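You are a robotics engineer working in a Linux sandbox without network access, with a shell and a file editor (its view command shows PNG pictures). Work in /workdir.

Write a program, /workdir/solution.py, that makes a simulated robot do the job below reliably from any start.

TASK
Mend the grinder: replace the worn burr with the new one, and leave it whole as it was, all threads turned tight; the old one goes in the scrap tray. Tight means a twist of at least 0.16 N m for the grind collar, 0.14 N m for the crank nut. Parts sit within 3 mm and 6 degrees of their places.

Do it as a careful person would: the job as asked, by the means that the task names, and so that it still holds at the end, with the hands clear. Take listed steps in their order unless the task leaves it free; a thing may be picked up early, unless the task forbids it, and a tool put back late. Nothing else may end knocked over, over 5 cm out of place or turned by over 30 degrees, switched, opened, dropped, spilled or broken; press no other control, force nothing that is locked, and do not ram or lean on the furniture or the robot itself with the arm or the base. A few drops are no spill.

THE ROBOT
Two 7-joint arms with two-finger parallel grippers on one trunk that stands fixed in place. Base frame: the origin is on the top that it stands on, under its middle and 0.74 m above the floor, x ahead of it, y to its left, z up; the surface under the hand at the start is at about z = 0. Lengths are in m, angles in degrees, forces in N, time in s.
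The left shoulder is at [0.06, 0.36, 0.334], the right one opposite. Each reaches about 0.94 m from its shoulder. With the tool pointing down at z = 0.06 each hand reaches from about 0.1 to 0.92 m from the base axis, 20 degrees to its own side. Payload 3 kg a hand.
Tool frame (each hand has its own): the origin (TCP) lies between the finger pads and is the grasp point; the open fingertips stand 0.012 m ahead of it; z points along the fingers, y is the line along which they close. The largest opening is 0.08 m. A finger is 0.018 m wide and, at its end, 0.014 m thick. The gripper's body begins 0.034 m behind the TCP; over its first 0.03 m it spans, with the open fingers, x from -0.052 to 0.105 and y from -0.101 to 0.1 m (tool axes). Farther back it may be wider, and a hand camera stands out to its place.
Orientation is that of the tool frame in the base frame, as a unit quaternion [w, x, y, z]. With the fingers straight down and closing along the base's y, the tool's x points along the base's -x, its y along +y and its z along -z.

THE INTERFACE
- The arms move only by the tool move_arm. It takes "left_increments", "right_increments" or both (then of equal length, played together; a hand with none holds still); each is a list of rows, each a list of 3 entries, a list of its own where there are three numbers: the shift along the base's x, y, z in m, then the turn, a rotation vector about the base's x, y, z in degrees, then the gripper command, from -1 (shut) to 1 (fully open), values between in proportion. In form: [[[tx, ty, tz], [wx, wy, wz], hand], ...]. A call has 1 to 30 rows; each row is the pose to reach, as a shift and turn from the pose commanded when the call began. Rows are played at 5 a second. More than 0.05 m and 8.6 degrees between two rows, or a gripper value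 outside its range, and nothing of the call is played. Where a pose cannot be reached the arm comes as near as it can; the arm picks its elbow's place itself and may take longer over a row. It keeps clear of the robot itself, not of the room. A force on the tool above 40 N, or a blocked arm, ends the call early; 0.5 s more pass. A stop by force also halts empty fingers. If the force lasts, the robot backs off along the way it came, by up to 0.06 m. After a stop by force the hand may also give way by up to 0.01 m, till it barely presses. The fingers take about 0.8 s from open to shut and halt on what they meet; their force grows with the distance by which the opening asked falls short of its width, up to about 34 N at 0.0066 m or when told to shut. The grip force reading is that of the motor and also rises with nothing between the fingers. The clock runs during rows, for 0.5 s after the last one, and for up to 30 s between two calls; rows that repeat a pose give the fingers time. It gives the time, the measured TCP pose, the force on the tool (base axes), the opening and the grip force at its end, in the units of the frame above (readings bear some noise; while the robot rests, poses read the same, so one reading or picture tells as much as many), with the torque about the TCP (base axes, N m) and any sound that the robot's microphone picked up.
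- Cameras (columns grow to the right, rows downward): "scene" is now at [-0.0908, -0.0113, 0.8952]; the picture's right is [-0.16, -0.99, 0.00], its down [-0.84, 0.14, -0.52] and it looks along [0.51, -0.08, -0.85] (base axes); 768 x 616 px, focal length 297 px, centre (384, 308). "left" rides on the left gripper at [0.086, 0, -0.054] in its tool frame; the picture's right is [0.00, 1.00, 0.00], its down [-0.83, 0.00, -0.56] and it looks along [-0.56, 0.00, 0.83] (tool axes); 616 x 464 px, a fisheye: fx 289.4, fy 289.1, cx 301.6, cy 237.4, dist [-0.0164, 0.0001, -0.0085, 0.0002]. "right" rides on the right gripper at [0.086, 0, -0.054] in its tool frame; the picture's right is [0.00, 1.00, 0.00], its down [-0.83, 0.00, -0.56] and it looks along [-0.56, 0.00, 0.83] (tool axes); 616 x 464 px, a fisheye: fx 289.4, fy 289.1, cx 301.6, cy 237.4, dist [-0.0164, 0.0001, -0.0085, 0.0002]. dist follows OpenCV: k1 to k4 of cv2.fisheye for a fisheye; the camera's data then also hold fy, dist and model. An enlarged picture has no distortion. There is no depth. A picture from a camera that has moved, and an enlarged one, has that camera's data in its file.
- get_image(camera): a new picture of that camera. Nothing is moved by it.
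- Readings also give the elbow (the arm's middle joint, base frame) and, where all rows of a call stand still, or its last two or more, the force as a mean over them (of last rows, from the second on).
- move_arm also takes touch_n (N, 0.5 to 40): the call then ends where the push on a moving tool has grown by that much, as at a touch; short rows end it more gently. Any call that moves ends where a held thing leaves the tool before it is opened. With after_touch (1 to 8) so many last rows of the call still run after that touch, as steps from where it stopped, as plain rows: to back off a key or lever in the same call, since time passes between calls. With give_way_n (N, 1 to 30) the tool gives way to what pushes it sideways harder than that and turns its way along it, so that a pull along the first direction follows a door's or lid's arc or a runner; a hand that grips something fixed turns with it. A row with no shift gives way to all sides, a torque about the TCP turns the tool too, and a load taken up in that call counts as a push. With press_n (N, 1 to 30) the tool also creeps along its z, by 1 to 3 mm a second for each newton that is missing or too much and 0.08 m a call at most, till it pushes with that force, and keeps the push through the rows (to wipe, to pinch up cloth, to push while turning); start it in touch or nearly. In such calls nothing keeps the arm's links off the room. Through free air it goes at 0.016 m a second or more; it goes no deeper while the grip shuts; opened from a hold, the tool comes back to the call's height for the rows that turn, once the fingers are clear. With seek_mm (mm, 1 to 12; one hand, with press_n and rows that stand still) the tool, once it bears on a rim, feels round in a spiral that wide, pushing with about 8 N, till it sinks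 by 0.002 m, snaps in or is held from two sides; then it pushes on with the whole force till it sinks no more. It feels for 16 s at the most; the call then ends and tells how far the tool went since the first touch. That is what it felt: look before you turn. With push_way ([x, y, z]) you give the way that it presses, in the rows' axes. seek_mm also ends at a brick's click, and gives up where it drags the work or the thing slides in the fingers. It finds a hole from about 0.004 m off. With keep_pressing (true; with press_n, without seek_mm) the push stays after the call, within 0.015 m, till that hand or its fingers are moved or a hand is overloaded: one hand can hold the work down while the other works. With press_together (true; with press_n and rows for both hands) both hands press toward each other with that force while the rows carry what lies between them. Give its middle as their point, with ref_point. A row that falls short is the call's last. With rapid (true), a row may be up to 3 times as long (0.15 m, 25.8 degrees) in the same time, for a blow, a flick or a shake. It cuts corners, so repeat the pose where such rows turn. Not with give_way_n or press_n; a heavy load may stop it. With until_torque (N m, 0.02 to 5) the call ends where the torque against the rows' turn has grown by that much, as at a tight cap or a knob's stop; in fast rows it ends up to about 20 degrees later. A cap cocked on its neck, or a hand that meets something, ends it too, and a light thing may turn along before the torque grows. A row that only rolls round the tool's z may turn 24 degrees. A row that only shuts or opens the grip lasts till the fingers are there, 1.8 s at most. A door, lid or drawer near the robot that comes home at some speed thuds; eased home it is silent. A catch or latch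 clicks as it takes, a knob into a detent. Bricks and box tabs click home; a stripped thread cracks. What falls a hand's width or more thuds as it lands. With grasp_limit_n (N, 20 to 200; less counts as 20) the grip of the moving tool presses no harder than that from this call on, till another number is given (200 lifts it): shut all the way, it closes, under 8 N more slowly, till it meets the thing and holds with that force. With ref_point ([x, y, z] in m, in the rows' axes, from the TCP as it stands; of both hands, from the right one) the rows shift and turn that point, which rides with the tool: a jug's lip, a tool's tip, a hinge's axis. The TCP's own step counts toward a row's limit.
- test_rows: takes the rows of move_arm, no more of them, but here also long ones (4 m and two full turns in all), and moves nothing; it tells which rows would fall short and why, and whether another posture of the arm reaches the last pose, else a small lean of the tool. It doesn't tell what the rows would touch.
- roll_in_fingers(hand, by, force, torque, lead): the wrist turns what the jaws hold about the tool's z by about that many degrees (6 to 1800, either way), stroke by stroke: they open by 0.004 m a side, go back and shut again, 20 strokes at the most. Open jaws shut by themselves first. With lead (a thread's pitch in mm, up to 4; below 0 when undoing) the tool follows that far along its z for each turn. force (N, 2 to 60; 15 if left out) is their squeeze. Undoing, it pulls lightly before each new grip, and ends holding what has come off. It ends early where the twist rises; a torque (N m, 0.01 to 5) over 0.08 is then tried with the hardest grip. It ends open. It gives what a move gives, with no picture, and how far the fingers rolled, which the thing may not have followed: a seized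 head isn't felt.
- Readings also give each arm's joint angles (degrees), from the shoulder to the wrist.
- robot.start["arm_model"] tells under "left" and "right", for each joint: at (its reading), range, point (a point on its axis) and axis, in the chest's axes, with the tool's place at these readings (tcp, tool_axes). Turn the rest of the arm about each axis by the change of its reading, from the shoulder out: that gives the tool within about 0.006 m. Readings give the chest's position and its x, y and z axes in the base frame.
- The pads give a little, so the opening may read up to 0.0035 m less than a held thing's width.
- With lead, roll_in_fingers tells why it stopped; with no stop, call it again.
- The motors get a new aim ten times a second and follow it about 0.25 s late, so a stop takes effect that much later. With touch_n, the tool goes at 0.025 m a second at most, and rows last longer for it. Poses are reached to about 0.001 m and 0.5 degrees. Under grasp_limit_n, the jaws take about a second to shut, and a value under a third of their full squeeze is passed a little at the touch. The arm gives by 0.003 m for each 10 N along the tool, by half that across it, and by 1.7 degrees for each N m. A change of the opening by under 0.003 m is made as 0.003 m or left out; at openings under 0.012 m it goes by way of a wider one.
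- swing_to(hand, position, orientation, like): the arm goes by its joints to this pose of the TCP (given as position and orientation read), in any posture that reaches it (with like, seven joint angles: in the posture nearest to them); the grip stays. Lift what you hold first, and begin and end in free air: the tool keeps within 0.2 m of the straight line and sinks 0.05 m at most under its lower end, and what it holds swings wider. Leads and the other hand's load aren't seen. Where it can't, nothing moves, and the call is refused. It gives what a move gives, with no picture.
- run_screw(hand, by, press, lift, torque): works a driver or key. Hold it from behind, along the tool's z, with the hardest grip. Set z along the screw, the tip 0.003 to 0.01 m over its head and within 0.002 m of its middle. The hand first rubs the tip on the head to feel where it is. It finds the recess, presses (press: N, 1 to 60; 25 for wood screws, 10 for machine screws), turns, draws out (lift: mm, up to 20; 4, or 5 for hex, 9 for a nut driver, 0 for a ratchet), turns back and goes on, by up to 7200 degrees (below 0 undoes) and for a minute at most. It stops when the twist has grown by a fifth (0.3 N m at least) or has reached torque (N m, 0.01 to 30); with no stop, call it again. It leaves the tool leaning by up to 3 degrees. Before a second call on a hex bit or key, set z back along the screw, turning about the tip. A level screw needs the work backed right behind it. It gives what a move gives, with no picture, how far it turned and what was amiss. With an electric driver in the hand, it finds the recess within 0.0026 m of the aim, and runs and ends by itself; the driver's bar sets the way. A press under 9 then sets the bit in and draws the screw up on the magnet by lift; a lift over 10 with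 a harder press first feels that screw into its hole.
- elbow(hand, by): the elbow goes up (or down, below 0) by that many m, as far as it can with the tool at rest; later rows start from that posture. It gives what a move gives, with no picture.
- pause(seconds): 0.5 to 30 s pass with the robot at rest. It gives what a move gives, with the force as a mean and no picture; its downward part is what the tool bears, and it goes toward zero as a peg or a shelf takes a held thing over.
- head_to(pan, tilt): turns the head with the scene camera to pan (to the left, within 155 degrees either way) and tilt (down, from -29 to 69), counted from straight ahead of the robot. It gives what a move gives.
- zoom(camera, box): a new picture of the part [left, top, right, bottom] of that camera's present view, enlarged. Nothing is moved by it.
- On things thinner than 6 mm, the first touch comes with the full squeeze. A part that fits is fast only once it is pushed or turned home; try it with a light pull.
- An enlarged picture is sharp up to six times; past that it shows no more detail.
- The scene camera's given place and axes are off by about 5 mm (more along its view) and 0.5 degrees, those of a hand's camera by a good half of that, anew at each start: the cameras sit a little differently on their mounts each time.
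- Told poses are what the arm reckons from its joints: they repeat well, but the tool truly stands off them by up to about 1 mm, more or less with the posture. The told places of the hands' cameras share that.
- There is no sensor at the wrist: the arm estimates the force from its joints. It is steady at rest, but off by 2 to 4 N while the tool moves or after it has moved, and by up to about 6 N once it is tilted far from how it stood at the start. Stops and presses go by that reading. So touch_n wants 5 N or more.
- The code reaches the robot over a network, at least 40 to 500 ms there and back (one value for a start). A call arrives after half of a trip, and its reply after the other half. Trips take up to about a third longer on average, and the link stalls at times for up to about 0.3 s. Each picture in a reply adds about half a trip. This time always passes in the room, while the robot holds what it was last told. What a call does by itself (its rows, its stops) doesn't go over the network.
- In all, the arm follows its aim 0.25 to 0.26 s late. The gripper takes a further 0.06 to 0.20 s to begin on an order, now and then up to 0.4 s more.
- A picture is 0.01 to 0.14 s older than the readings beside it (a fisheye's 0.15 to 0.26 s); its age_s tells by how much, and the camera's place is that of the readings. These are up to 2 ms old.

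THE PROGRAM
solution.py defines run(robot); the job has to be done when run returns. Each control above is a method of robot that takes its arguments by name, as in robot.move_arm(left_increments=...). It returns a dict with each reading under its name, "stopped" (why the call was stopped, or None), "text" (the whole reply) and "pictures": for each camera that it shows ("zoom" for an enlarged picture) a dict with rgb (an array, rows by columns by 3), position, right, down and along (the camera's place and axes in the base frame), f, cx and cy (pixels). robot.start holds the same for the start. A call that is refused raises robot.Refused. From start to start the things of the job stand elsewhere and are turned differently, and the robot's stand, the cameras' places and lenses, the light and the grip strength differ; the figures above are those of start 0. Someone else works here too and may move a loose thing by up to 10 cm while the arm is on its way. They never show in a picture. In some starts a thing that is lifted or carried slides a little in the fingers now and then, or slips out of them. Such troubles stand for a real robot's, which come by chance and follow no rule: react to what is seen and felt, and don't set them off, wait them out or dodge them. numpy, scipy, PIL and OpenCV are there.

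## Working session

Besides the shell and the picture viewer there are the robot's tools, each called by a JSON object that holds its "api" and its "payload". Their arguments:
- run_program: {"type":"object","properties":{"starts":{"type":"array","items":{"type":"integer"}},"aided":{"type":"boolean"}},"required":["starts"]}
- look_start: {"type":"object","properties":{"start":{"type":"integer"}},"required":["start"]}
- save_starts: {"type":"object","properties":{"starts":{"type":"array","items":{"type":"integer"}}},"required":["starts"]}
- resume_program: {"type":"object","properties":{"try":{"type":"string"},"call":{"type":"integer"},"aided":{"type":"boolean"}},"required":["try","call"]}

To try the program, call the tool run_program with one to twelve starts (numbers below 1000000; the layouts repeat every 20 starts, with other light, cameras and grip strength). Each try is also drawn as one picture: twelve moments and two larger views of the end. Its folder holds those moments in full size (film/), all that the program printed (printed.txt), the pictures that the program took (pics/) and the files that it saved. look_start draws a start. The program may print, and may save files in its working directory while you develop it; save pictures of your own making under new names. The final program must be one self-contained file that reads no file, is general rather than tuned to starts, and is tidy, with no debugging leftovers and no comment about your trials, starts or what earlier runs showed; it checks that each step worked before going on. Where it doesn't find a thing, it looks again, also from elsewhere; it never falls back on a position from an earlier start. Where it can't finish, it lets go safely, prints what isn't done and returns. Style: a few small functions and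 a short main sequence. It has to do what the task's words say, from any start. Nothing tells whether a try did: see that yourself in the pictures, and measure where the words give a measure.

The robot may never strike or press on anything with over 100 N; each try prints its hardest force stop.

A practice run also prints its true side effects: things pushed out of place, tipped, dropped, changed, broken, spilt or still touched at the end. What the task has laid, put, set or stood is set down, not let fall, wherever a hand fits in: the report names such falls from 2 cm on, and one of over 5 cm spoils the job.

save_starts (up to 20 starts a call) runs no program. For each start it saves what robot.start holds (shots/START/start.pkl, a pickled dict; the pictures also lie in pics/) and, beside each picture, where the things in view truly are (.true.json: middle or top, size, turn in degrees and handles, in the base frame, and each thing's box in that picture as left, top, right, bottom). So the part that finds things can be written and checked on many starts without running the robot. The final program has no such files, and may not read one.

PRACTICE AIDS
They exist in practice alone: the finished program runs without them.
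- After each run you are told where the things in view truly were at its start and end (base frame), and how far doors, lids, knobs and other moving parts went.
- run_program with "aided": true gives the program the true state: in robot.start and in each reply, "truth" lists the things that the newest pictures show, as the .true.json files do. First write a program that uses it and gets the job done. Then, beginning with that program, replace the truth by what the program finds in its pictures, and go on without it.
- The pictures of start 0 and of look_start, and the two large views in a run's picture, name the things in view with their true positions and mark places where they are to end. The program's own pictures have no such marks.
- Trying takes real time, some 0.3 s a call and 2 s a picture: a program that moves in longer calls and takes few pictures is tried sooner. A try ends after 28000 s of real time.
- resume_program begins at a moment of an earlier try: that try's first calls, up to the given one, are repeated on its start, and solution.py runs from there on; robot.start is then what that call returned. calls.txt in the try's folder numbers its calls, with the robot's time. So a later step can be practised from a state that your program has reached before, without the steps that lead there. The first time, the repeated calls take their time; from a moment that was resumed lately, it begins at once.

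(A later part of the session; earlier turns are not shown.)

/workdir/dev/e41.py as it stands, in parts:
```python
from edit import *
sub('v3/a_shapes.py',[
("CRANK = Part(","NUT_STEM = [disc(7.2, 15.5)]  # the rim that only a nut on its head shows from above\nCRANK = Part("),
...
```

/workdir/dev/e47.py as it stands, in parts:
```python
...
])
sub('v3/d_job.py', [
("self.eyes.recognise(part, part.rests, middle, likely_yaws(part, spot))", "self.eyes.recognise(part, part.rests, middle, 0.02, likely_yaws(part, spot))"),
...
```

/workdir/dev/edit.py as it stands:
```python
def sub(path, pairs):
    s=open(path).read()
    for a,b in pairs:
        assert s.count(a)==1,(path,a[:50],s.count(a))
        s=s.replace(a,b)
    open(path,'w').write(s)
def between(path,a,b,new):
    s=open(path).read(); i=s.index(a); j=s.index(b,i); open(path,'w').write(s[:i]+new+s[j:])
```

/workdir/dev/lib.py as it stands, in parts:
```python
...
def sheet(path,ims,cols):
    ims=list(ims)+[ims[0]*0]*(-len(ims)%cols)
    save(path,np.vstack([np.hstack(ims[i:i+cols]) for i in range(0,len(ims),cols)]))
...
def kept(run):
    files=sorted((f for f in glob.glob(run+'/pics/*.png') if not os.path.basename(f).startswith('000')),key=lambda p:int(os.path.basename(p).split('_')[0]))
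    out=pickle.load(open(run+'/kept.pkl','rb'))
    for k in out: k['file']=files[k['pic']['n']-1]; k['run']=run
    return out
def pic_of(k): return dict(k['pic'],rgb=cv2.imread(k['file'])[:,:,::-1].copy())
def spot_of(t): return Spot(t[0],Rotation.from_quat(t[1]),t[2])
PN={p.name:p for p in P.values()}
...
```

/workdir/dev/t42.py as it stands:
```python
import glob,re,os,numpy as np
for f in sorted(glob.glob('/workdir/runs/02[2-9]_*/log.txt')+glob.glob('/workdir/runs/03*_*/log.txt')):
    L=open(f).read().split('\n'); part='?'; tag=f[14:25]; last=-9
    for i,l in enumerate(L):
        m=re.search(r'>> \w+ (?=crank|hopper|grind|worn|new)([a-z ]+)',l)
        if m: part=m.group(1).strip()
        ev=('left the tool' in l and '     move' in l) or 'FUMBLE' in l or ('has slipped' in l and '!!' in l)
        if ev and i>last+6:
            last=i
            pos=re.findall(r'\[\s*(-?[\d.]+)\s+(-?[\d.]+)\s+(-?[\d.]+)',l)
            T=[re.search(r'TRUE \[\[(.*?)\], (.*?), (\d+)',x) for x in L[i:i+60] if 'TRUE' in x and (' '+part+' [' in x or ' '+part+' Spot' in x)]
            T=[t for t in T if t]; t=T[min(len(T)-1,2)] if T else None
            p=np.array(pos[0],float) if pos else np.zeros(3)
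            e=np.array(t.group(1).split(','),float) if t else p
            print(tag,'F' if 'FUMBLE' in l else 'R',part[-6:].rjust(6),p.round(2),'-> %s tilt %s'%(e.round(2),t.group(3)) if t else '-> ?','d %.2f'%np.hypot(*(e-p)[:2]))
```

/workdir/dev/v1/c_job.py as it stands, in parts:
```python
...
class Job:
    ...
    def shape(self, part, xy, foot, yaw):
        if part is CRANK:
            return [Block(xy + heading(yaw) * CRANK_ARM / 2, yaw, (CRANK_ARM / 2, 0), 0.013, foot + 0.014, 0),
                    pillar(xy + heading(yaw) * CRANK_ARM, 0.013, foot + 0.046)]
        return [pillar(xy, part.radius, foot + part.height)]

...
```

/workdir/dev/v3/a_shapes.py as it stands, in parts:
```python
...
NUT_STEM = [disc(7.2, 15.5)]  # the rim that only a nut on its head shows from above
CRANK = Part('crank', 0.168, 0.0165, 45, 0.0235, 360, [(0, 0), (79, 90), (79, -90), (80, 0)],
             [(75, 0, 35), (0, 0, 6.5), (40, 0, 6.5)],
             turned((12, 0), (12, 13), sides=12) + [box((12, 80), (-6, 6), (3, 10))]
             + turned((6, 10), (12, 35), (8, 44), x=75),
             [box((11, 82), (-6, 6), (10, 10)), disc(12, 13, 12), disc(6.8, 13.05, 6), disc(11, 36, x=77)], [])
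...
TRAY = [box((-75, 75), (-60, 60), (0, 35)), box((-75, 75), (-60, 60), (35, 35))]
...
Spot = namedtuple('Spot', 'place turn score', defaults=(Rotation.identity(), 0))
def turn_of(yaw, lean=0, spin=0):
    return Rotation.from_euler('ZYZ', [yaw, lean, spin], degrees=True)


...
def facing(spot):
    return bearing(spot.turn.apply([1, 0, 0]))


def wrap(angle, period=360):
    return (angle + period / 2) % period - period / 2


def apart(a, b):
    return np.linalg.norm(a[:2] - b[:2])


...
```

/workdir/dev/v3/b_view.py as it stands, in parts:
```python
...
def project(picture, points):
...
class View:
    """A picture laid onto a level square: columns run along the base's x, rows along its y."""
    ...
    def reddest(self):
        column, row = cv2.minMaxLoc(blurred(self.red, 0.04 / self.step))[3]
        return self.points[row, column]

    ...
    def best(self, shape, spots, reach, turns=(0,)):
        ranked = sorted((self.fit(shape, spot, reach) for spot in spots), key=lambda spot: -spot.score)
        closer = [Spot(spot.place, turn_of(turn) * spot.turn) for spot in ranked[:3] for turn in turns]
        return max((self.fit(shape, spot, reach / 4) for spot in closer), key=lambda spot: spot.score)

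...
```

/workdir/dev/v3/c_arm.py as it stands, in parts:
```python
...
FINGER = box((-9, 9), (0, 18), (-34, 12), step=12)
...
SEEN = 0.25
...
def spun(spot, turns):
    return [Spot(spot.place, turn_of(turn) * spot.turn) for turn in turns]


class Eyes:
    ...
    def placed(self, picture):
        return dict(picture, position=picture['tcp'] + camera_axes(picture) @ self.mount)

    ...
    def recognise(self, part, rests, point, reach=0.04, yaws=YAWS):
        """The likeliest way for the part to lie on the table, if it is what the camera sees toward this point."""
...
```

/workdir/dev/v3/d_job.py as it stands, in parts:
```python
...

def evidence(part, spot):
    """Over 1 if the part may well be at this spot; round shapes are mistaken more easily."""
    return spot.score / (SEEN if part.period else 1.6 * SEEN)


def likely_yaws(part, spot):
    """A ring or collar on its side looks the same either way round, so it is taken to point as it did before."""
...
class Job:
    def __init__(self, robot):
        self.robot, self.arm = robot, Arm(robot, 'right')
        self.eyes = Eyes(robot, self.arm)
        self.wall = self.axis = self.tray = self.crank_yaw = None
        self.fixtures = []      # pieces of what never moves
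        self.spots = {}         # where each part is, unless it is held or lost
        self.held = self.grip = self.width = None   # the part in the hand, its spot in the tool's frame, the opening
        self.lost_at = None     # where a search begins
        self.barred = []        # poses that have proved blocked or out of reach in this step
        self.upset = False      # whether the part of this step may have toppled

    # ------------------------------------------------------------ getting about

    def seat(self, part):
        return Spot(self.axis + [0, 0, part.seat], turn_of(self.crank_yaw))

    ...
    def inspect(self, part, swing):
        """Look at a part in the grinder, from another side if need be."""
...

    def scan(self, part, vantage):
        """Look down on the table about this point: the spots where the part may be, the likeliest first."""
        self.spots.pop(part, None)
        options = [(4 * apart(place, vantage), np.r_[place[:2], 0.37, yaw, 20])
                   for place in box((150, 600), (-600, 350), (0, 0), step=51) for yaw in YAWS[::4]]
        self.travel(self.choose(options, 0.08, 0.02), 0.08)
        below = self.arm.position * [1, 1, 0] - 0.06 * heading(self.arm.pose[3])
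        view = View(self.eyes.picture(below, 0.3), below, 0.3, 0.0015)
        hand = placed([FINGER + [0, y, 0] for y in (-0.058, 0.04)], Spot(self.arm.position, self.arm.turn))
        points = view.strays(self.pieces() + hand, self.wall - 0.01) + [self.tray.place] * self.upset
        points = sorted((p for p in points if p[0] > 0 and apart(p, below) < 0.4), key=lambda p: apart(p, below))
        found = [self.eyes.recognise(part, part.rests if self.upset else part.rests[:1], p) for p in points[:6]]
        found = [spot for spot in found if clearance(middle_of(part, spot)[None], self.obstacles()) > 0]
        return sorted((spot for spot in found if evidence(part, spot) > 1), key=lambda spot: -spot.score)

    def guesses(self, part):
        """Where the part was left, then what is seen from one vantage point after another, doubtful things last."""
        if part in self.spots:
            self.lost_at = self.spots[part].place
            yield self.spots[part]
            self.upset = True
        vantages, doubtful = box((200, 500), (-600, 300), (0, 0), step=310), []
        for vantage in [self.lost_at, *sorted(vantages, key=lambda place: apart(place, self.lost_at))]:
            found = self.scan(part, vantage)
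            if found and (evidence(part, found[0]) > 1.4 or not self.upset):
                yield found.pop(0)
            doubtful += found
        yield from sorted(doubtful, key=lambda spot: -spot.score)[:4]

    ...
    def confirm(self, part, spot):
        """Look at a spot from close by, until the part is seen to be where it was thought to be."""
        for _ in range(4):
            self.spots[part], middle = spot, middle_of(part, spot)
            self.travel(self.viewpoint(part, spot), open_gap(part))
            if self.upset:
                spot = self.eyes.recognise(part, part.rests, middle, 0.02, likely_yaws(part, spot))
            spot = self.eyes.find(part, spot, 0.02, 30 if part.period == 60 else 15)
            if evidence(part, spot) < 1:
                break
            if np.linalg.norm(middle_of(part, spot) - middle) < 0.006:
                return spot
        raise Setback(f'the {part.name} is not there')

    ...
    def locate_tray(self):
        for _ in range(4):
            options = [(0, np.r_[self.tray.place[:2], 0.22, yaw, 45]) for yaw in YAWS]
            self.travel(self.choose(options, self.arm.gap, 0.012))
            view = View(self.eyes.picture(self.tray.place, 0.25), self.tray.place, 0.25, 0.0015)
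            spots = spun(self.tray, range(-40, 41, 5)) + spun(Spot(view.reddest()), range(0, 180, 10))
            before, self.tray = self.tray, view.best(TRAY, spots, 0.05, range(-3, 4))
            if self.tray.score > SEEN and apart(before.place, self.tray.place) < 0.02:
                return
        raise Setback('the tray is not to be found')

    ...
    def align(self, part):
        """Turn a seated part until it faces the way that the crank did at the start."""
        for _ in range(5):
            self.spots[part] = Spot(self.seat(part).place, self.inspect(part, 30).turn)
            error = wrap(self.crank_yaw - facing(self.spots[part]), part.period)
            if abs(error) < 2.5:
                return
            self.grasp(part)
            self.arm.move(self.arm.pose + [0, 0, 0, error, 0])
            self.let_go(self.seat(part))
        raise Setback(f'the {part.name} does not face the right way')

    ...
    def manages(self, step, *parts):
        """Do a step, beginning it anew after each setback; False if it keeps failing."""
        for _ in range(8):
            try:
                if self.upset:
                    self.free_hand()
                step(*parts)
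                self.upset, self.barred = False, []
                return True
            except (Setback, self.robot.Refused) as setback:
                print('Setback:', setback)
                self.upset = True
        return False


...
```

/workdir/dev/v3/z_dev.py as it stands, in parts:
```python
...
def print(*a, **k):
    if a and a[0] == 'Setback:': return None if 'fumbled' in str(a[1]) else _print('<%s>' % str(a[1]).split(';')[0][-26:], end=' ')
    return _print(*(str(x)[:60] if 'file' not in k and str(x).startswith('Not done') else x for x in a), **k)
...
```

```bash
cd /workdir && grep -v ' move \| pic ' runs/032_start124/log.txt | awk '/FUMBLE/{n++} n>=2' | cut -c1-225 | head -32; echo; grep -v ' move \| pic ' runs/032_start126/log.txt | awk '/FUMBLE/{n++} n>=1' | grep 'FUMBLE\|!!\|choose\|confirm\|landing\|tray' | cut -c1-205 | head -70 | tail -52
```

```text
 268.2 c183 FUMBLE hopper [ 0.353  -0.0175  0.2395 97.0605 45.    ]
 275.0 c186 !! park  fumbled [ 0.3448 -0.0513  0.2402] [100.5907  45.    ]
 275.0 c186 !! remove hopper fumbled [ 0.3448 -0.0513  0.2402] [100.5907  45.    ]
 275.0 c186 >> free_hand 
 278.7 c188 >> remove hopper
 278.7 c188 >> locate hopper
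 278.7 c190    choose 0.08 0.02 -> [0.35, -0.05, 0.37, 80.0, 20.0] [0.1s] 
 284.6 c197    strays [[301.0, -29.0]]
 284.6 c199    recognise hopper [0.3011, -0.0285, 0.0] -> Spot([319.2 -45.7  29. ] ypr[146.3  90.  160. ] 0.31) [0.6s] TRUE [[0.305, -0.029, 0.028], -16.0, 73, [-0.017, 0.072]]
 284.6 c201    recognise hopper [0.3174, 0.2706, 0.0] -> Spot([390.5 188.9  17.4] ypr[154.  63. 154.] -0.20) [0.8s] TRUE [[0.305, -0.029, 0.028], -16.0, 73, [-0.017, 0.072]]
 284.6 c203    choose 0.08 0.02 -> [0.2, 0.0, 0.37, 40.0, 20.0] [0.1s] 
 291.8 c208    strays [[313.0, -37.0]]
 291.8 c210    recognise hopper [0.3132, -0.0372, 0.0] -> Spot([312.8 -14.6  17.4] ypr[-126.   63. -126.] 0.31) [0.6s] TRUE [[0.305, -0.029, 0.028], -16.0, 73, [-0.017, 0.072]]
 291.8 c212    recognise hopper [0.3174, 0.2706, 0.0] -> Spot([278.7 286.1  29. ] ypr[147.4  90.  158. ] -0.21) [0.7s] TRUE [[0.305, -0.029, 0.028], -16.0, 73, [-0.017, 0.072]]
 291.8 c214    choose 0.08 0.02 -> [0.5, 0.0, 0.37, 40.0, 20.0] [0.1s] 
 299.2 c219    strays [[223.0, -286.0], [158.0, -185.0], [298.0, -32.0]]
 299.2 c221    recognise hopper [0.2982, -0.0319, 0.0] -> Spot([314.1 -16.2  17.4] ypr[-128.   63. -128.] 0.36) [0.6s] TRUE [[0.305, -0.029, 0.028], -16.0, 73, [-0.017, 0.072]]
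 299.2 c223    recognise hopper [0.1585, -0.185, 0.0] -> Spot([ 203.7 -189.7   17.4] ypr[168.  63. 168.] 0.30) [0.6s] TRUE [[0.305, -0.029, 0.028], -16.0, 73, [-0.017, 0.072]]
 299.2 c225    recognise hopper [0.3174, 0.2706, 0.0] -> Spot([398.4 188.1  17.4] ypr[154.  63. 154.] -0.19) [0.8s] TRUE [[0.305, -0.029, 0.028], -16.0, 73, [-0.017, 0.072]]
 299.2 c227    recognise hopper [0.2229, -0.2858, 0.0] -> Spot([ 293.  -242.1   17.4] ypr[-138.   63. -138.] 0.14) [0.6s] TRUE [[0.305, -0.029, 0.028], -16.0, 73, [-0.017, 0.072]]
 299.2 c229    choose 0.08 0.02 -> [0.25, -0.3, 0.37, 40.0, 20.0] [0.2s] 
 310.0 c234    strays [[304.0, -47.0]]
 310.0 c236    recognise hopper [0.3044, -0.0472, 0.0] -> Spot([318.4 -19.6  17.4] ypr[-134.   63. -134.] 0.34) [0.6s] TRUE [[0.305, -0.029, 0.028], -16.0, 73, [-0.017, 0.072]]
 310.0 c238    choose 0.08 0.02 -> [0.5, -0.3, 0.37, 40.0, 20.0] [0.1s] 
 317.0 c243    strays [[295.0, -46.0]]
 317.0 c245    recognise hopper [0.2954, -0.046, 0.0] -> Spot([275.4 -41.8  17.4] ypr[14. 63. 14.] 0.37) [0.6s] TRUE [[0.305, -0.029, 0.028], -16.0, 73, [-0.017, 0.072]]
 317.0 c247    choose 0.08 0.02 -> [0.25, 0.25, 0.37, 0.0, 20.0] [0.2s] 
 325.0 c253    strays [[298.0, -34.0]]
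 325.0 c255    recognise hopper [0.3174, 0.2706, 0.0] -> Spot([239.  336.6  17.4] ypr[-38.  63. -38.] -0.29) [0.6s] TRUE [[0.305, -0.029, 0.028], -16.0, 73, [-0.017, 0.072]]
 325.0 c257    recognise hopper [0.2982, -0.0338, 0.0] -> Spot([314.2 -19.4  17.4] ypr[-134.   63. -134.] 0.43) [0.6s] TRUE [[0.305, -0.029, 0.028], -16.0, 73, [-0.017, 0.072]]
 325.0 c259    choose 0.08 0.02 -> [0.45, 0.25, 0.37, 200.0, 20.0] [0.2s] 
 337.0 c266    strays []

 492.2 c336    confirm worn burr Spot([385.  110.6  14.4] ypr[  50.   94. -130.] 0.81) -> Spot([384.4 112.2  14.4] ypr[  50.5   94.  -129.5] 0.68) [1.0s] 
 492.2 c338    choose 0.036 0.012 -> [0.3915, 0.088, 0.184, 20.0, 45.0] [0.1s] 
 495.7 c345    confirm worn burr Spot([384.4 112.2  14.4] ypr[  50.5   94.  -129.5] 0.68) -> Spot([384.4 112.3  14.4] ypr[  50.5   94.  -129.5] 0.67) [1.0s] 
 495.7 c347    choose 0.036 0.012 -> [0.3358, 0.0533, 0.0154, 50.5, 20.0] [0.2s] 
 507.3 c355    landing  -> (0.01979 24) [0.0s] 
 507.3 c357    choose 0.036 0.025 -> [0.4533, 0.1054, 0.0198, -30.2025, 24.0] [2.8s] 
 522.1 c368    choose 0.036 0.012 -> [0.4559, 0.125, 0.184, 120.0, 45.0] [0.1s] 
 532.0 c379    confirm worn burr Spot([519.2  67.1  13.5] ypr[ 97.1  90.  149.8] 0.00) -> Spot([518.8  66.6  14.4] ypr[-30.5  94.  149.5] 0.69) [1.0s] 
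 532.0 c381    choose 0.036 0.012 -> [0.4506, 0.1068, 0.0154, -30.5, -20.0] [0.2s] 
 546.4 c389    landing  -> (0.07892 74) [0.0s] 
 546.4 c391    choose 0.036 0.025 -> [0.5248, 0.0324, 0.0789, 120.1768, 74.0] [1.3s] 
 562.7 c402    choose 0.036 0.012 -> [0.528, 0.0268, 0.149, 100.0, 45.0] [0.1s] 
 567.5 c411    confirm worn burr Spot([528.   26.8   0. ] ypr[-59.8   0.   78.3] 0.00) -> Spot([528.7  25.3   0. ] ypr[5. 0. 0.] 0.55) [0.9s] 
 567.5 c413    choose 0.036 0.012 -> [0.5287, 0.0253, 0.088, 100.0, 45.0] [0.2s] 
 576.8 c420 >> locate_tray 
 576.8 c422    choose 0.007 0.012 -> [0.3659, 0.1826, 0.22, -10.0, 45.0] [0.1s] 
 576.8 c423 FUMBLE worn burr [  0.5287   0.0253   0.2836 100.      45.    ]
 581.1 c426 !! locate_tray  fumbled [0.529  0.0255 0.32  ] [100.  45.]
 581.1 c426 !! scrap worn burr fumbled [0.529  0.0255 0.32  ] [100.  45.]
 584.8 c430    choose 0.08 0.02 -> [0.5, 0.0, 0.37, 40.0, 20.0] [0.2s] 
 591.8 c437    strays [[539.0, 33.0], [473.0, 256.0]]
 591.8 c445    choose 0.036 0.012 -> [0.5292, 0.0259, 0.149, 100.0, 45.0] [0.1s] 
 601.4 c455    confirm worn burr Spot([529.2  25.9   0. ] ypr[0. 0. 0.] 0.69) -> Spot([530.1  26.6   0. ] ypr[8. 0. 0.] 0.57) [0.9s] 
 601.4 c457    choose 0.036 0.012 -> [0.5301, 0.0266, 0.149, 100.0, 45.0] [0.1s] 
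 604.9 c464    confirm worn burr Spot([530.1  26.6   0. ] ypr[8. 0. 0.] 0.57) -> Spot([530.   26.6   0. ] ypr[8. 0. 0.] 0.54) [0.9s] 
 604.9 c466    choose 0.036 0.012 -> [0.53, 0.0266, 0.088, 100.0, 45.0] [0.2s] 
 614.1 c473 >> locate_tray 
 614.1 c475    choose 0.007 0.012 -> [0.3659, 0.1826, 0.22, -10.0, 45.0] [0.1s] 
 614.1 c476 FUMBLE worn burr [  0.53     0.0266   0.2108 100.      45.    ]
 618.0 c479 !! locate_tray  fumbled [0.5292 0.0267 0.2469] [100.  45.]
 618.0 c479 !! scrap worn burr fumbled [0.5292 0.0267 0.2469] [100.  45.]
 621.5 c483    choose 0.08 0.02 -> [0.55, 0.05, 0.37, 120.0, 20.0] [0.1s] 
 626.7 c489    strays [[683.0, -254.0], [531.0, -17.0], [446.0, 278.0]]
 626.7 c499    choose 0.036 0.012 -> [0.5283, -0.0034, 0.184, 90.0, 45.0] [0.1s] 
 634.8 c508    confirm worn burr Spot([528.3   8.2  14.4] ypr[ 92.  94. -88.] 0.62) -> Spot([528.    9.2  14.4] ypr[ 91.5  94.  -88.5] 0.58) [0.7s] 
 634.8 c510    choose 0.036 0.012 -> [0.528, -0.0024, 0.184, 90.0, 45.0] [0.1s] 
 638.2 c517    confirm worn burr Spot([528.    9.2  14.4] ypr[ 91.5  94.  -88.5] 0.58) -> Spot([527.9   9.6  14.4] ypr[ 91.5  94.  -88.5] 0.61) [0.6s] 
 638.2 c519    choose 0.036 0.012 -> [0.5274, -0.0012, 0.0166, 106.5, 55.0] [0.2s] 
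 648.6 c527    landing  -> (0.02037 59) [0.0s] 
 648.6 c529    choose 0.036 0.025 -> [0.1676, 0.0324, 0.0204, 74.6645, 59.0] [3.4s] 
 654.0 c531 FUMBLE worn burr [  0.4554   0.0055   0.2304 100.1329  55.8   ]
 657.5 c534 !! park  fumbled [0.4196 0.0088 0.2302] [96.9493 56.2   ]
 657.5 c534 !! scrap worn burr fumbled [0.4196 0.0088 0.2302] [96.9493 56.2   ]
 661.1 c538    choose 0.08 0.02 -> [0.4, 0.0, 0.37, 80.0, 20.0] [0.1s] 
 666.5 c545    strays [[480.0, 229.0]]
 666.5 c551    choose 0.036 0.012 -> [0.4261, 0.2293, 0.184, 170.0, 45.0] [0.1s] 
 675.1 c560    confirm worn burr Spot([433.3 186.   14.4] ypr[-132.   94.   48.] 0.73) -> Spot([435.6 187.8  14.4] ypr[-131.5   94.    48.5] 0.61) [1.2s] 
 675.1 c562    choose 0.036 0.012 -> [0.4281, 0.2314, 0.184, 170.0, 45.0] [0.1s] 
 679.6 c570    confirm worn burr Spot([435.6 187.8  14.4] ypr[-131.5   94.    48.5] 0.61) -> Spot([435.6 187.9  14.4] ypr[-131.5   94.    48.5] 0.62) [1.1s] 
 679.6 c572    choose 0.036 0.012 -> [0.4872, 0.2462, 0.013, 48.5, 0.0] [0.2s] 
 692.7 c580 !! grasp worn burr the hand met something over the worn burr [0.4868 0.2466 0.0468] [48.5  0. ]
 692.7 c580 !! scrap worn burr the hand met something over the worn burr [0.4868 0.2466 0.0468] [48.5  0. ]
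```

```bash
cd /workdir/dev && cat > t51.py <<'EOF'
from lib import *
ims=[]
K=[k for k in kept('/workdir/runs/032_start124') if k['kind']=='recognise' and k['call'] in (199,221,257)]
K+=[k for k in kept('/workdir/runs/032_start133') if k['kind']=='recognise' and k['call'] in (147,156,735)]
for k in K:
    p=pic_of(k); s=spot_of(k['out']); part=PN[k['part']]; im=p['rgb'].copy()
    for pc in placed(part.body,s): cv2.polylines(im,[cv2.convexHull(np.int32(project(p,pc)))],True,(0,255,255),1)
    h,w=im.shape[:2]; m=min(h,w); ims.append(cv2.resize(im[(h-m)//2:(h+m)//2,(w-m)//2:(w+m)//2],(330,330)))
sheet('out.png',ims,3)
EOF
python t51.py; python t42.py 2>/dev/null | tail -45 | cut -c1-150
```

```text
032_start12 F w burr [ 0.26 -0.18  0.3 ] -> [ 0.24 -0.23  0.05] tilt 0 d 0.05
032_start12 R collar [ 0.17 -0.16  0.08] -> [ 0.15 -0.14  0.02] tilt 0 d 0.03
032_start12 R  cover [ 0.38 -0.44  0.08] -> [ 0.36 -0.44  0.03] tilt 90 d 0.02
032_start12 F  cover [0.55 0.06 0.15] -> [0.54 0.04 0.01] tilt 0 d 0.02
032_start12 F n burr [0.37 0.06 0.3 ] -> [0.36 0.03 0.05] tilt 0 d 0.03
032_start12 F  cover [ 0.57 -0.09  0.15] -> [ 0.57 -0.08  0.01] tilt 0 d 0.01
032_start12 F  cover [ 0.57 -0.08  0.19] -> [ 0.57 -0.08  0.01] tilt 0 d 0.01
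032_start12 F  cover [ 0.57 -0.08  0.15] -> [ 0.57 -0.08  0.01] tilt 0 d 0.00
032_start12 F  crank [0.17 0.03 0.22] -> [0.19 0.07 0.02] tilt 2 d 0.04
032_start12 F hopper [0.37 0.05 0.21] -> [ 0.3  -0.03  0.03] tilt 73 d 0.10
032_start12 F hopper [ 0.35 -0.02  0.24] -> [ 0.3  -0.03  0.03] tilt 73 d 0.05
032_start12 F nk nut [ 0.31 -0.04  0.22] -> [0.16 0.03 0.01] tilt 0 d 0.17
032_start12 F  crank [ 0.52 -0.11  0.15] -> [ 0.54 -0.1   0.05] tilt 80 d 0.02
032_start12 F collar [ 0.28 -0.13  0.24] -> [-0.04 -0.24  0.03] tilt 90 d 0.33
032_start12 F n burr [ 0.32 -0.05  0.27] -> [0.31 0.05 0.01] tilt 94 d 0.10
032_start12 F n burr [0.33 0.   0.3 ] -> [0.31 0.05 0.01] tilt 94 d 0.05
032_start12 R n burr [0.35 0.07 0.07] -> [0.35 0.07 0.01] tilt 94 d 0.01
032_start12 F n burr [0.53 0.03 0.28] -> [0.53 0.03 0.05] tilt 0 d 0.00
032_start12 F n burr [0.53 0.03 0.21] -> [ 0.53 -0.04  0.01] tilt 92 d 0.07
032_start12 F n burr [0.46 0.01 0.23] -> [0.47 0.23 0.01] tilt 94 d 0.22
032_start12 F hopper [ 0.29 -0.21  0.24] -> [ 0.29 -0.2   0.02] tilt 0 d 0.01
032_start12 F  crank [ 0.22 -0.04  0.15] -> [0.17 0.01 0.01] tilt 79 d 0.07
032_start12 F hopper [ 0.42 -0.1   0.24] -> ? d 0.00
032_start12 R w burr [ 0.42 -0.1   0.22] -> [ 0.42 -0.1   0.13] tilt 0 d 0.00
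032_start12 F  crank [ 0.3  -0.36  0.07] -> [ 0.27 -0.38  0.02] tilt 2 d 0.04
032_start12 F  crank [ 0.33 -0.3   0.22] -> [ 0.34 -0.29  0.01] tilt 159 d 0.02
032_start12 F  crank [ 0.31 -0.29  0.15] -> [ 0.36 -0.27  0.01] tilt 159 d 0.05
032_start13 F  crank [ 0.28 -0.05  0.22] -> [ 0.26 -0.3   0.01] tilt 159 d 0.25
032_start13 F  cover [ 0.28 -0.05  0.23] -> [ 0.32 -0.1   0.16] tilt 0 d 0.07
032_start13 F hopper [ 0.52 -0.11  0.24] -> [ 0.47 -0.11  0.02] tilt 0 d 0.05
032_start13 F collar [0.23 0.02 0.24] -> [0.26 0.02 0.02] tilt 0 d 0.03
032_start13 F g ring [ 0.32 -0.1   0.2 ] -> [0.22 0.18 0.02] tilt 0 d 0.30
032_start13 R  cover [0.21 0.04 0.07] -> [0.21 0.04 0.01] tilt 0 d 0.00
032_start13 F  cover [0.47 0.09 0.23] -> [0.43 0.07 0.01] tilt 0 d 0.05
032_start13 F collar [ 0.26 -0.05  0.31] -> [ 0.26 -0.01  0.17] tilt 62 d 0.04
032_start13 F  cover [0.37 0.   0.23] -> [0.54 0.   0.01] tilt 0 d 0.17
032_start13 F collar [0.5  0.13 0.16] -> [0.5  0.13 0.02] tilt 0 d 0.00
032_start13 F hopper [0.27 0.05 0.24] -> [0.24 0.12 0.02] tilt 0 d 0.07
032_start13 R  cover [0.54 0.   0.22] -> [ 0.55 -0.01  0.01] tilt 0 d 0.01
032_start13 F  cover [0.5  0.13 0.15] -> [0.5  0.12 0.01] tilt 0 d 0.00
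032_start13 F nk nut [ 0.48 -0.05  0.22] -> [ 0.48 -0.05  0.01] tilt 0 d 0.01
032_start13 F  crank [ 0.42 -0.05  0.22] -> [0.39 0.   0.02] tilt 2 d 0.06
032_start13 F g ring [ 0.36 -0.01  0.24] -> [0.32 0.01 0.02] tilt 180 d 0.05
032_start13 F g ring [ 0.24 -0.6   0.16] -> [ 0.21 -0.6   0.02] tilt 0 d 0.03
032_start13 F  crank [ 0.28 -0.54  0.26] -> [ 0.34 -0.58  0.02] tilt 2 d 0.07
```

View /workdir/dev/out.png

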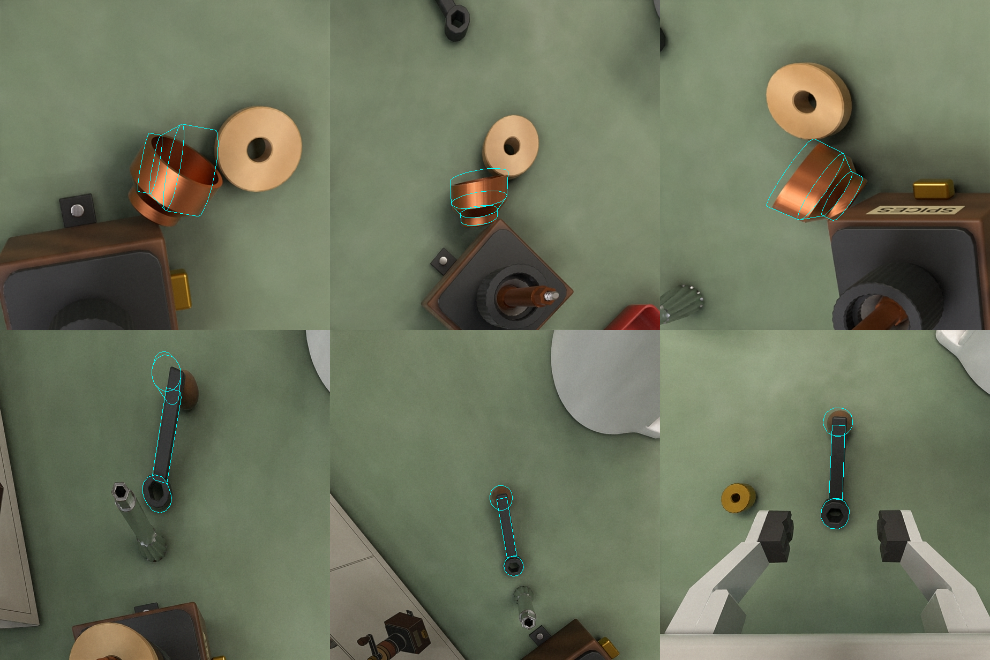

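```bash
cd /workdir/dev && python t42.py 2>/dev/null | grep ' R ' | cut -c1-100; python t42.py 2>/dev/null | grep crank | awk '{print $(NF-2)}' | sort -n | uniq -c;  python t42.py 2>/dev/null | grep hopper | awk '{print $(NF-2)}' | sort -n | uniq -c
```

```text
023_start44 R nk nut [ 0.24 -0.07  0.07] -> [ 0.25 -0.08  0.01] tilt 0 d 0.02
023_start45 R  cover [0.22 0.01 0.07] -> [0.29 0.03 0.01] tilt 0 d 0.07
023_start45 R hopper [ 0.52 -0.03  0.08] -> [ 0.52 -0.03  0.02] tilt 0 d 0.00
023_start45 R n burr [ 0.43 -0.31  0.07] -> [ 0.45 -0.28  0.01] tilt 94 d 0.03
023_start45 R w burr [ 0.43 -0.28  0.07] -> [ 0.34 -0.32  0.01] tilt 94 d 0.10
023_start46 R nk nut [ 0.32 -0.05  0.22] -> [ 0.38 -0.22  0.01] tilt 0 d 0.18
023_start46 R n burr [ 0.32 -0.05  0.27] -> [0.36 0.18 0.06] tilt 0 d 0.24
023_start48 R n burr [ 0.42 -0.1   0.25] -> [ 0.35 -0.31  0.01] tilt 93 d 0.22
023_start49 R w burr [ 0.25 -0.05  0.2 ] -> [ 0.12 -0.19  0.05] tilt 0 d 0.19
024_start53 R hopper [ 0.32 -0.1   0.24] -> ? d 0.00
024_start54 R w burr [ 0.42 -0.03  0.29] -> [ 0.42 -0.03  0.05] tilt 0 d 0.00
024_start54 R g ring [ 0.14 -0.19  0.21] -> [ 0.17 -0.2   0.02] tilt 0 d 0.04
024_start56 R  cover [ 0.45 -0.01  0.23] -> [ 0.43 -0.12  0.01] tilt 175 d 0.11
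025_start72 R g ring [ 0.41 -0.28  0.05] -> [ 0.41 -0.28  0.02] tilt 0 d 0.00
026_start74 R nk nut [0.24 0.15 0.07] -> [0.24 0.14 0.01] tilt 90 d 0.01
026_start74 R hopper [ 0.24 -0.5   0.08] -> [ 0.23 -0.5   0.02] tilt 0 d 0.01
026_start76 R nk nut [0.4  0.18 0.07] -> [0.45 0.19 0.01] tilt 90 d 0.05
026_start76 R  cover [0.52 0.08 0.07] -> [0.27 0.   0.16] tilt 0 d 0.27
026_start77 R nk nut [0.27 0.09 0.07] -> [ 0.23 -0.04  0.01] tilt 0 d 0.14
026_start77 R g ring [0.36 0.27 0.12] -> [0.36 0.27 0.02] tilt 90 d 0.01
026_start78 R hopper [0.57 0.03 0.08] -> [0.57 0.03 0.02] tilt 0 d 0.00
026_start78 R g ring [ 0.36 -0.56  0.07] -> [ 0.34 -0.59  0.02] tilt 90 d 0.04
028_start85 R  crank [ 0.31 -0.38  0.07] -> [ 0.28 -0.39  0.02] tilt 2 d 0.03
028_start86 R nk nut [ 0.32 -0.05  0.35] -> ? d 0.00
028_start92 R nk nut [ 0.48 -0.02  0.22] -> [ 0.76 -0.16  0.02] tilt 47 d 0.31
028_start96 R w burr [ 0.34 -0.05  0.14] -> [ 0.4  -0.09  0.01] tilt 92 d 0.07
030_start10 R n burr [0.34 0.15 0.14] -> [0.34 0.15 0.05] tilt 0 d 0.00
030_start10 R hopper [ 0.35 -0.29  0.24] -> [ 0.34 -0.34  0.02] tilt 0 d 0.05
030_start10 R  crank [ 0.37 -0.24  0.23] -> [ 0.41 -0.24  0.01] tilt 79 d 0.04
030_start10 R g ring [ 0.24 -0.48  0.09] -> [ 0.25 -0.45  0.02] tilt 0 d 0.03
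030_start99 R hopper [ 0.28 -0.32  0.26] -> [ 0.29 -0.29  0.02] tilt 0 d 0.03
031_start11 R g ring [ 0.27 -0.05  0.24] -> [0.14 0.15 0.02] tilt 0 d 0.24
031_start11 R nk nut [0.45 0.03 0.07] -> [0.45 0.03 0.01] tilt 0 d 0.00
031_start11 R collar [ 0.32 -0.05  0.19] -> ? d 0.00
031_start11 R g ring [ 0.27 -0.    0.24] -> ? d 0.00
031_start11 R g ring [ 0.42 -0.1   0.19] -> [0.22 0.18 0.02] tilt 0 d 0.35
031_start11 R w burr [ 0.32 -0.1   0.24] -> [ 0.45 -0.09  0.05] tilt 0 d 0.13
032_start12 R collar [ 0.17 -0.16  0.08] -> [ 0.15 -0.14  0.02] tilt 0 d 0.03
032_start12 R  cover [ 0.38 -0.44  0.08] -> [ 0.36 -0.44  0.03] tilt 90 d 0.02
032_start12 R n burr [0.35 0.07 0.07] -> [0.35 0.07 0.01] tilt 94 d 0.01
032_start12 R w burr [ 0.42 -0.1   0.22] -> [ 0.42 -0.1   0.13] tilt 0 d 0.00
032_start13 R  cover [0.21 0.04 0.07] -> [0.21 0.04 0.01] tilt 0 d 0.00
032_start13 R  cover [0.54 0.   0.22] -> [ 0.55 -0.01  0.01] tilt 0 d 0.01
      1 ?
      8 2
     12 79
      2 80
      3 159
     19 0
      2 ?
      1 63
      2 73
      2 180
```

```bash
cd /workdir/dev && cat > e48.py <<'EOF'
from edit import *
sub('v3/a_shapes.py', [("[(0, 0), (79, 90), (79, -90), (80, 0)]", "[(0, 0), (79, 90), (79, -90), (80, 0), (159, 180)]")])
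EOF
python e48.py; cat > t52.py <<'EOF'
from lib import *
for run in sorted(glob.glob('/workdir/runs/03[02]_*'))+sorted(glob.glob('/workdir/runs/02[38]_*')):
    if not os.path.exists(run+'/kept.pkl'): continue
    for k in kept(run):
        if k['kind']!='recognise' or k['part']!='crank' or not k['truth']: continue
        t=k['truth']; pt=np.array([a for a in k['args'] if isinstance(a,np.ndarray)][0])
        if apart(pt,np.array(t['centre']))>0.06 or t['tilt'] not in range(0,6) and t['tilt']<150: continue
        p=pic_of(k); e=Eyes.__new__(Eyes); e.picture=lambda c,h:p
        S=[e.recognise(CRANK,[r],pt,0.03) for r in (CRANK.rests[0],CRANK.rests[-1])]
        print(run[-12:],k['call'],'tilt',t['tilt'],'camz %.2f'%p['position'][2],'up %.2f inv %.2f'%(S[0].score,S[1].score),'yaws',t['yaw'],round(facing(S[0])),round(facing(S[1])), 'WRONG' if (S[1].score>S[0].score)!=(t['tilt']>150) else '')
EOF
python t52.py
```

```text
030_start105 706 tilt 2 camz 0.19 up 0.64 inv 0.58 yaws 151.0 150 -28 
030_start105 778 tilt 2 camz 0.19 up 0.71 inv 0.58 yaws 116.0 116 -62 
030_start107 846 tilt 2 camz 0.18 up 0.62 inv 0.57 yaws 141.0 142 -36 
030_start108 741 tilt 2 camz 0.19 up 0.75 inv 0.56 yaws -140.0 -140 40 
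030_start108 770 tilt 2 camz 0.46 up 0.78 inv 0.53 yaws -136.0 -136 -138 
030_start108 781 tilt 2 camz 0.18 up 0.74 inv 0.57 yaws -136.0 -136 44 
030_start108 897 tilt 2 camz 0.19 up 0.71 inv 0.60 yaws -139.0 -138 42 
/030_start99 822 tilt 2 camz 0.19 up 0.72 inv 0.61 yaws 63.0 62 -116 
032_start123 724 tilt 2 camz 0.45 up 0.76 inv 0.53 yaws -114.0 -114 -118 
032_start123 735 tilt 2 camz 0.19 up 0.87 inv 0.59 yaws -114.0 -114 66 
032_start128 576 tilt 2 camz 0.18 up 0.73 inv 0.54 yaws -151.0 -152 28 
032_start128 602 tilt 2 camz 0.44 up 0.78 inv 0.67 yaws -152.0 -152 -152 
032_start128 611 tilt 2 camz 0.18 up 0.76 inv 0.57 yaws -152.0 -152 28 
032_start128 641 tilt 159 camz 0.44 up 0.63 inv 0.79 yaws -166.0 14 -166 
032_start128 652 tilt 159 camz 0.18 up 0.36 inv 0.46 yaws -166.0 -170 -164 
032_start128 662 tilt 159 camz 0.17 up 0.57 inv 0.62 yaws -166.0 -166 -166 
032_start128 691 tilt 159 camz 0.44 up 0.60 inv 0.74 yaws -147.0 34 -146 
032_start128 699 tilt 159 camz 0.18 up 0.22 inv 0.35 yaws -147.0 -144 -146 
032_start128 711 tilt 159 camz 0.44 up 0.45 inv 0.69 yaws -147.0 34 -146 
032_start128 719 tilt 159 camz 0.17 up 0.60 inv 0.65 yaws -147.0 -148 -146 
032_start128 846 tilt 2 camz 0.18 up 0.79 inv 0.59 yaws -150.0 -150 30 
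032_start133 147 tilt 159 camz 0.45 up 0.56 inv 0.61 yaws -121.0 -114 -120 
032_start133 156 tilt 159 camz 0.27 up 0.54 inv 0.60 yaws -121.0 -120 -120 
032_start133 166 tilt 159 camz 0.27 up 0.55 inv 0.63 yaws -121.0 -120 -120 
032_start133 735 tilt 159 camz 0.18 up 0.53 inv 0.71 yaws -173.0 -172 -172 
032_start139 164 tilt 2 camz 0.45 up 0.57 inv 0.41 yaws -83.0 -82 -86 
032_start139 179 tilt 2 camz 0.19 up 0.56 inv 0.47 yaws -83.0 -82 100 
032_start139 756 tilt 2 camz 0.19 up 0.71 inv 0.53 yaws 141.0 142 -38 
032_start139 787 tilt 2 camz 0.45 up 0.72 inv 0.46 yaws 150.0 150 150 
032_start139 795 tilt 2 camz 0.17 up 0.80 inv 0.59 yaws 150.0 150 -30 
032_start139 826 tilt 2 camz 0.19 up 0.61 inv 0.51 yaws -63.0 -62 116 
/023_start45 182 tilt 2 camz 0.44 up 0.67 inv 0.47 yaws -111.0 -112 -112 
/023_start51 186 tilt 2 camz 0.45 up 0.75 inv 0.54 yaws -114.0 -114 -116 
/028_start85 558 tilt 2 camz 0.45 up 0.80 inv 0.62 yaws -164.0 -164 -164 
/028_start85 571 tilt 2 camz 0.19 up 0.79 inv 0.70 yaws -164.0 -164 16 
```

```bash
cd /workdir/dev && cat > e49.py <<'EOF'
from edit import *
sub('v3/d_job.py', [
("""        for _ in range(5):
            self.spots[part] = Spot(self.seat(part).place, self.inspect(part, 30).turn)
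            error = wrap(self.crank_yaw - facing(self.spots[part]), part.period)
            if abs(error) < 2.5:
""", """        for tolerance in 2.5, 3, 3.5, 4, 4.5:
            self.spots[part] = Spot(self.seat(part).place, self.inspect(part, 30).turn)
            error = wrap(self.crank_yaw - facing(self.spots[part]), part.period)
            if abs(error) < tolerance:
"""),
('''def evidence(part, spot):
    """Over 1 if the part may well be at this spot; round shapes are mistaken more easily."""
    return spot.score / (SEEN if part.period else 1.6 * SEEN)


''', '''def find_tray(view, last):
    spots = spun(last, range(-40, 41, 5)) + spun(Spot(view.reddest()), range(0, 180, 10))
    return view.best(TRAY, spots, 0.05, range(-3, 4))


'''),
("""        self.upset = False      # whether the part of this step may have toppled
""", """        self.upset = False      # whether the part of this step may have toppled
        self.missing = False    # whether a whole search for it has failed
"""),
('''    def scan(self, part, vantage):''', '''    def evidence(self, part, spot):
        """Over 1 if the part may be at this spot; round shapes are mistaken more easily, so they need more at first."""
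        return spot.score / (SEEN if part.period else SEEN * (1.2 if self.missing else 1.6))

    def scan(self, part, vantage):'''),
("""        hand = placed([FINGER + [0, y, 0] for y in (-0.058, 0.04)], Spot(self.arm.position, self.arm.turn))
""", """        tray = find_tray(view, self.tray)
        if tray.score > 0.4 and apart(tray.place, self.tray.place) < 0.15:
            self.tray = tray
        hand = placed([FINGER + [0, y, 0] for y in (-0.058, 0.04)], Spot(self.arm.position, self.arm.turn))
"""),
("for spot in found if evidence(part, spot) > 1)", "for spot in found if self.evidence(part, spot) > 1)"),
("(evidence(part, found[0]) > 1.4 or", "(self.evidence(part, found[0]) > 1.4 or"),
("            if evidence(part, spot) < 1:", "            if self.evidence(part, spot) < 1:"),
("""        self.spots.pop(part, None)
        if self.upset and apart(self.lost_at""", """        self.spots.pop(part, None)
        self.missing = True
        if self.upset and apart(self.lost_at"""),
("""            spots = spun(self.tray, range(-40, 41, 5)) + spun(Spot(view.reddest()), range(0, 180, 10))
            before, self.tray = self.tray, view.best(TRAY, spots, 0.05, range(-3, 4))
""", """            before, self.tray = self.tray, find_tray(view, self.tray)
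"""),
("self.upset, self.barred = False, []", "self.upset, self.missing, self.barred = False, False, []"),
])
EOF
python e49.py; cat > t53.py <<'EOF'
from lib import *
R=[]
for run in sorted(glob.glob('/workdir/runs/03[12]_*')):
    for k in kept(run):
        if k['kind']!='strays' or 'mill scrap' not in k['truth']: continue
        t=k['truth']['mill scrap']; c=np.array(t.get('centre',t.get('top')))*[1,1,0]
        below=k['corner']+[.3,.3,0]; v=View(pic_of(k),below,0.3,0.0015); t0=time.time()
        s=find_tray(v,Spot(c+[0.01,0,0],turn_of(t['yaw']+5)))
        R.append((apart(c,below),s.score,apart(s.place,c)*1000,abs(wrap(facing(s)-t['yaw'],180)),time.time()-t0))
        if s.score>0.33 and (R[-1][2]>12 or R[-1][3]>8): print(run[-12:],k['call'],np.round(R[-1],2))
R=np.array(R); print(len(R))
for a,b in (0,.15),(.15,.25),(.25,.3),(.3,.35),(.35,1):
    m=R[(R[:,0]>=a)&(R[:,0]<b)]; print(a,b,len(m),'score',np.percentile(m[:,1],[0,25,50,100]),'err(acc)',np.percentile(np.r_[0,m[m[:,1]>.4,2]],[50,100]),'t',m[:,4].mean())
EOF
python t53.py
```

```text
031_start114 61 [ 0.32  0.4  20.32  2.    0.19]
031_start116 62 [ 0.29  0.38 28.19 90.    0.18]
031_start118 62 [  0.4    0.38 512.39  42.     0.17]
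031_start119 395 [  0.47   0.38 595.72  88.     0.17]
031_start119 453 [  0.72   0.36 791.88   1.     0.19]
031_start119 614 [  0.47   0.38 596.69  88.     0.18]
031_start119 723 [  0.47   0.38 597.44  88.     0.18]
031_start119 782 [  0.72   0.35 789.23   1.     0.19]
031_start119 844 [  0.47   0.38 597.02  88.     0.18]
031_start119 970 [  0.47   0.38 597.2   88.     0.18]
031_start119 1045 [  0.72   0.35 791.49   1.     0.19]
032_start121 180 [  0.4    0.37 240.69  28.     0.17]
032_start122 160 [ 0.26  0.51 12.17  0.    0.18]
032_start127 61 [  0.37   0.42 464.63   7.     0.18]
032_start133 235 [ 0.32  0.38 21.14  3.    0.19]
032_start133 274 [  0.66   0.38 612.18   5.     0.18]
032_start136 319 [  0.83   0.52 730.55  24.     0.17]
032_start136 385 [ 0.31  0.36 14.3   1.    0.17]
032_start136 411 [  0.83   0.52 730.84  24.     0.17]
032_start136 477 [ 0.31  0.38 21.89  1.    0.18]
032_start136 502 [  0.83   0.52 730.05  24.     0.18]
032_start136 568 [ 0.31  0.38 14.3   1.    0.19]
032_start138 62 [  0.4    0.36 523.31  47.     0.18]
217
0 0.15 9 score [0.67 0.7  0.82 0.84] err(acc) [1.72 3.65] t 0.16062715318467882
0.15 0.25 36 score [0.5  0.63 0.68 0.78] err(acc) [3.32 5.98] t 0.17182086573706734
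0.25 0.3 39 score [0.36 0.4  0.46 0.71] err(acc) [ 3.56 12.17] t 0.18049027369572565
0.3 0.35 36 score [0.22 0.29 0.31 0.43] err(acc) [ 3.51 20.32] t 0.18284208907021415
0.35 1 97 score [0.06 0.15 0.17 0.52] err(acc) [730.05 730.84] t 0.19171122423152334
```

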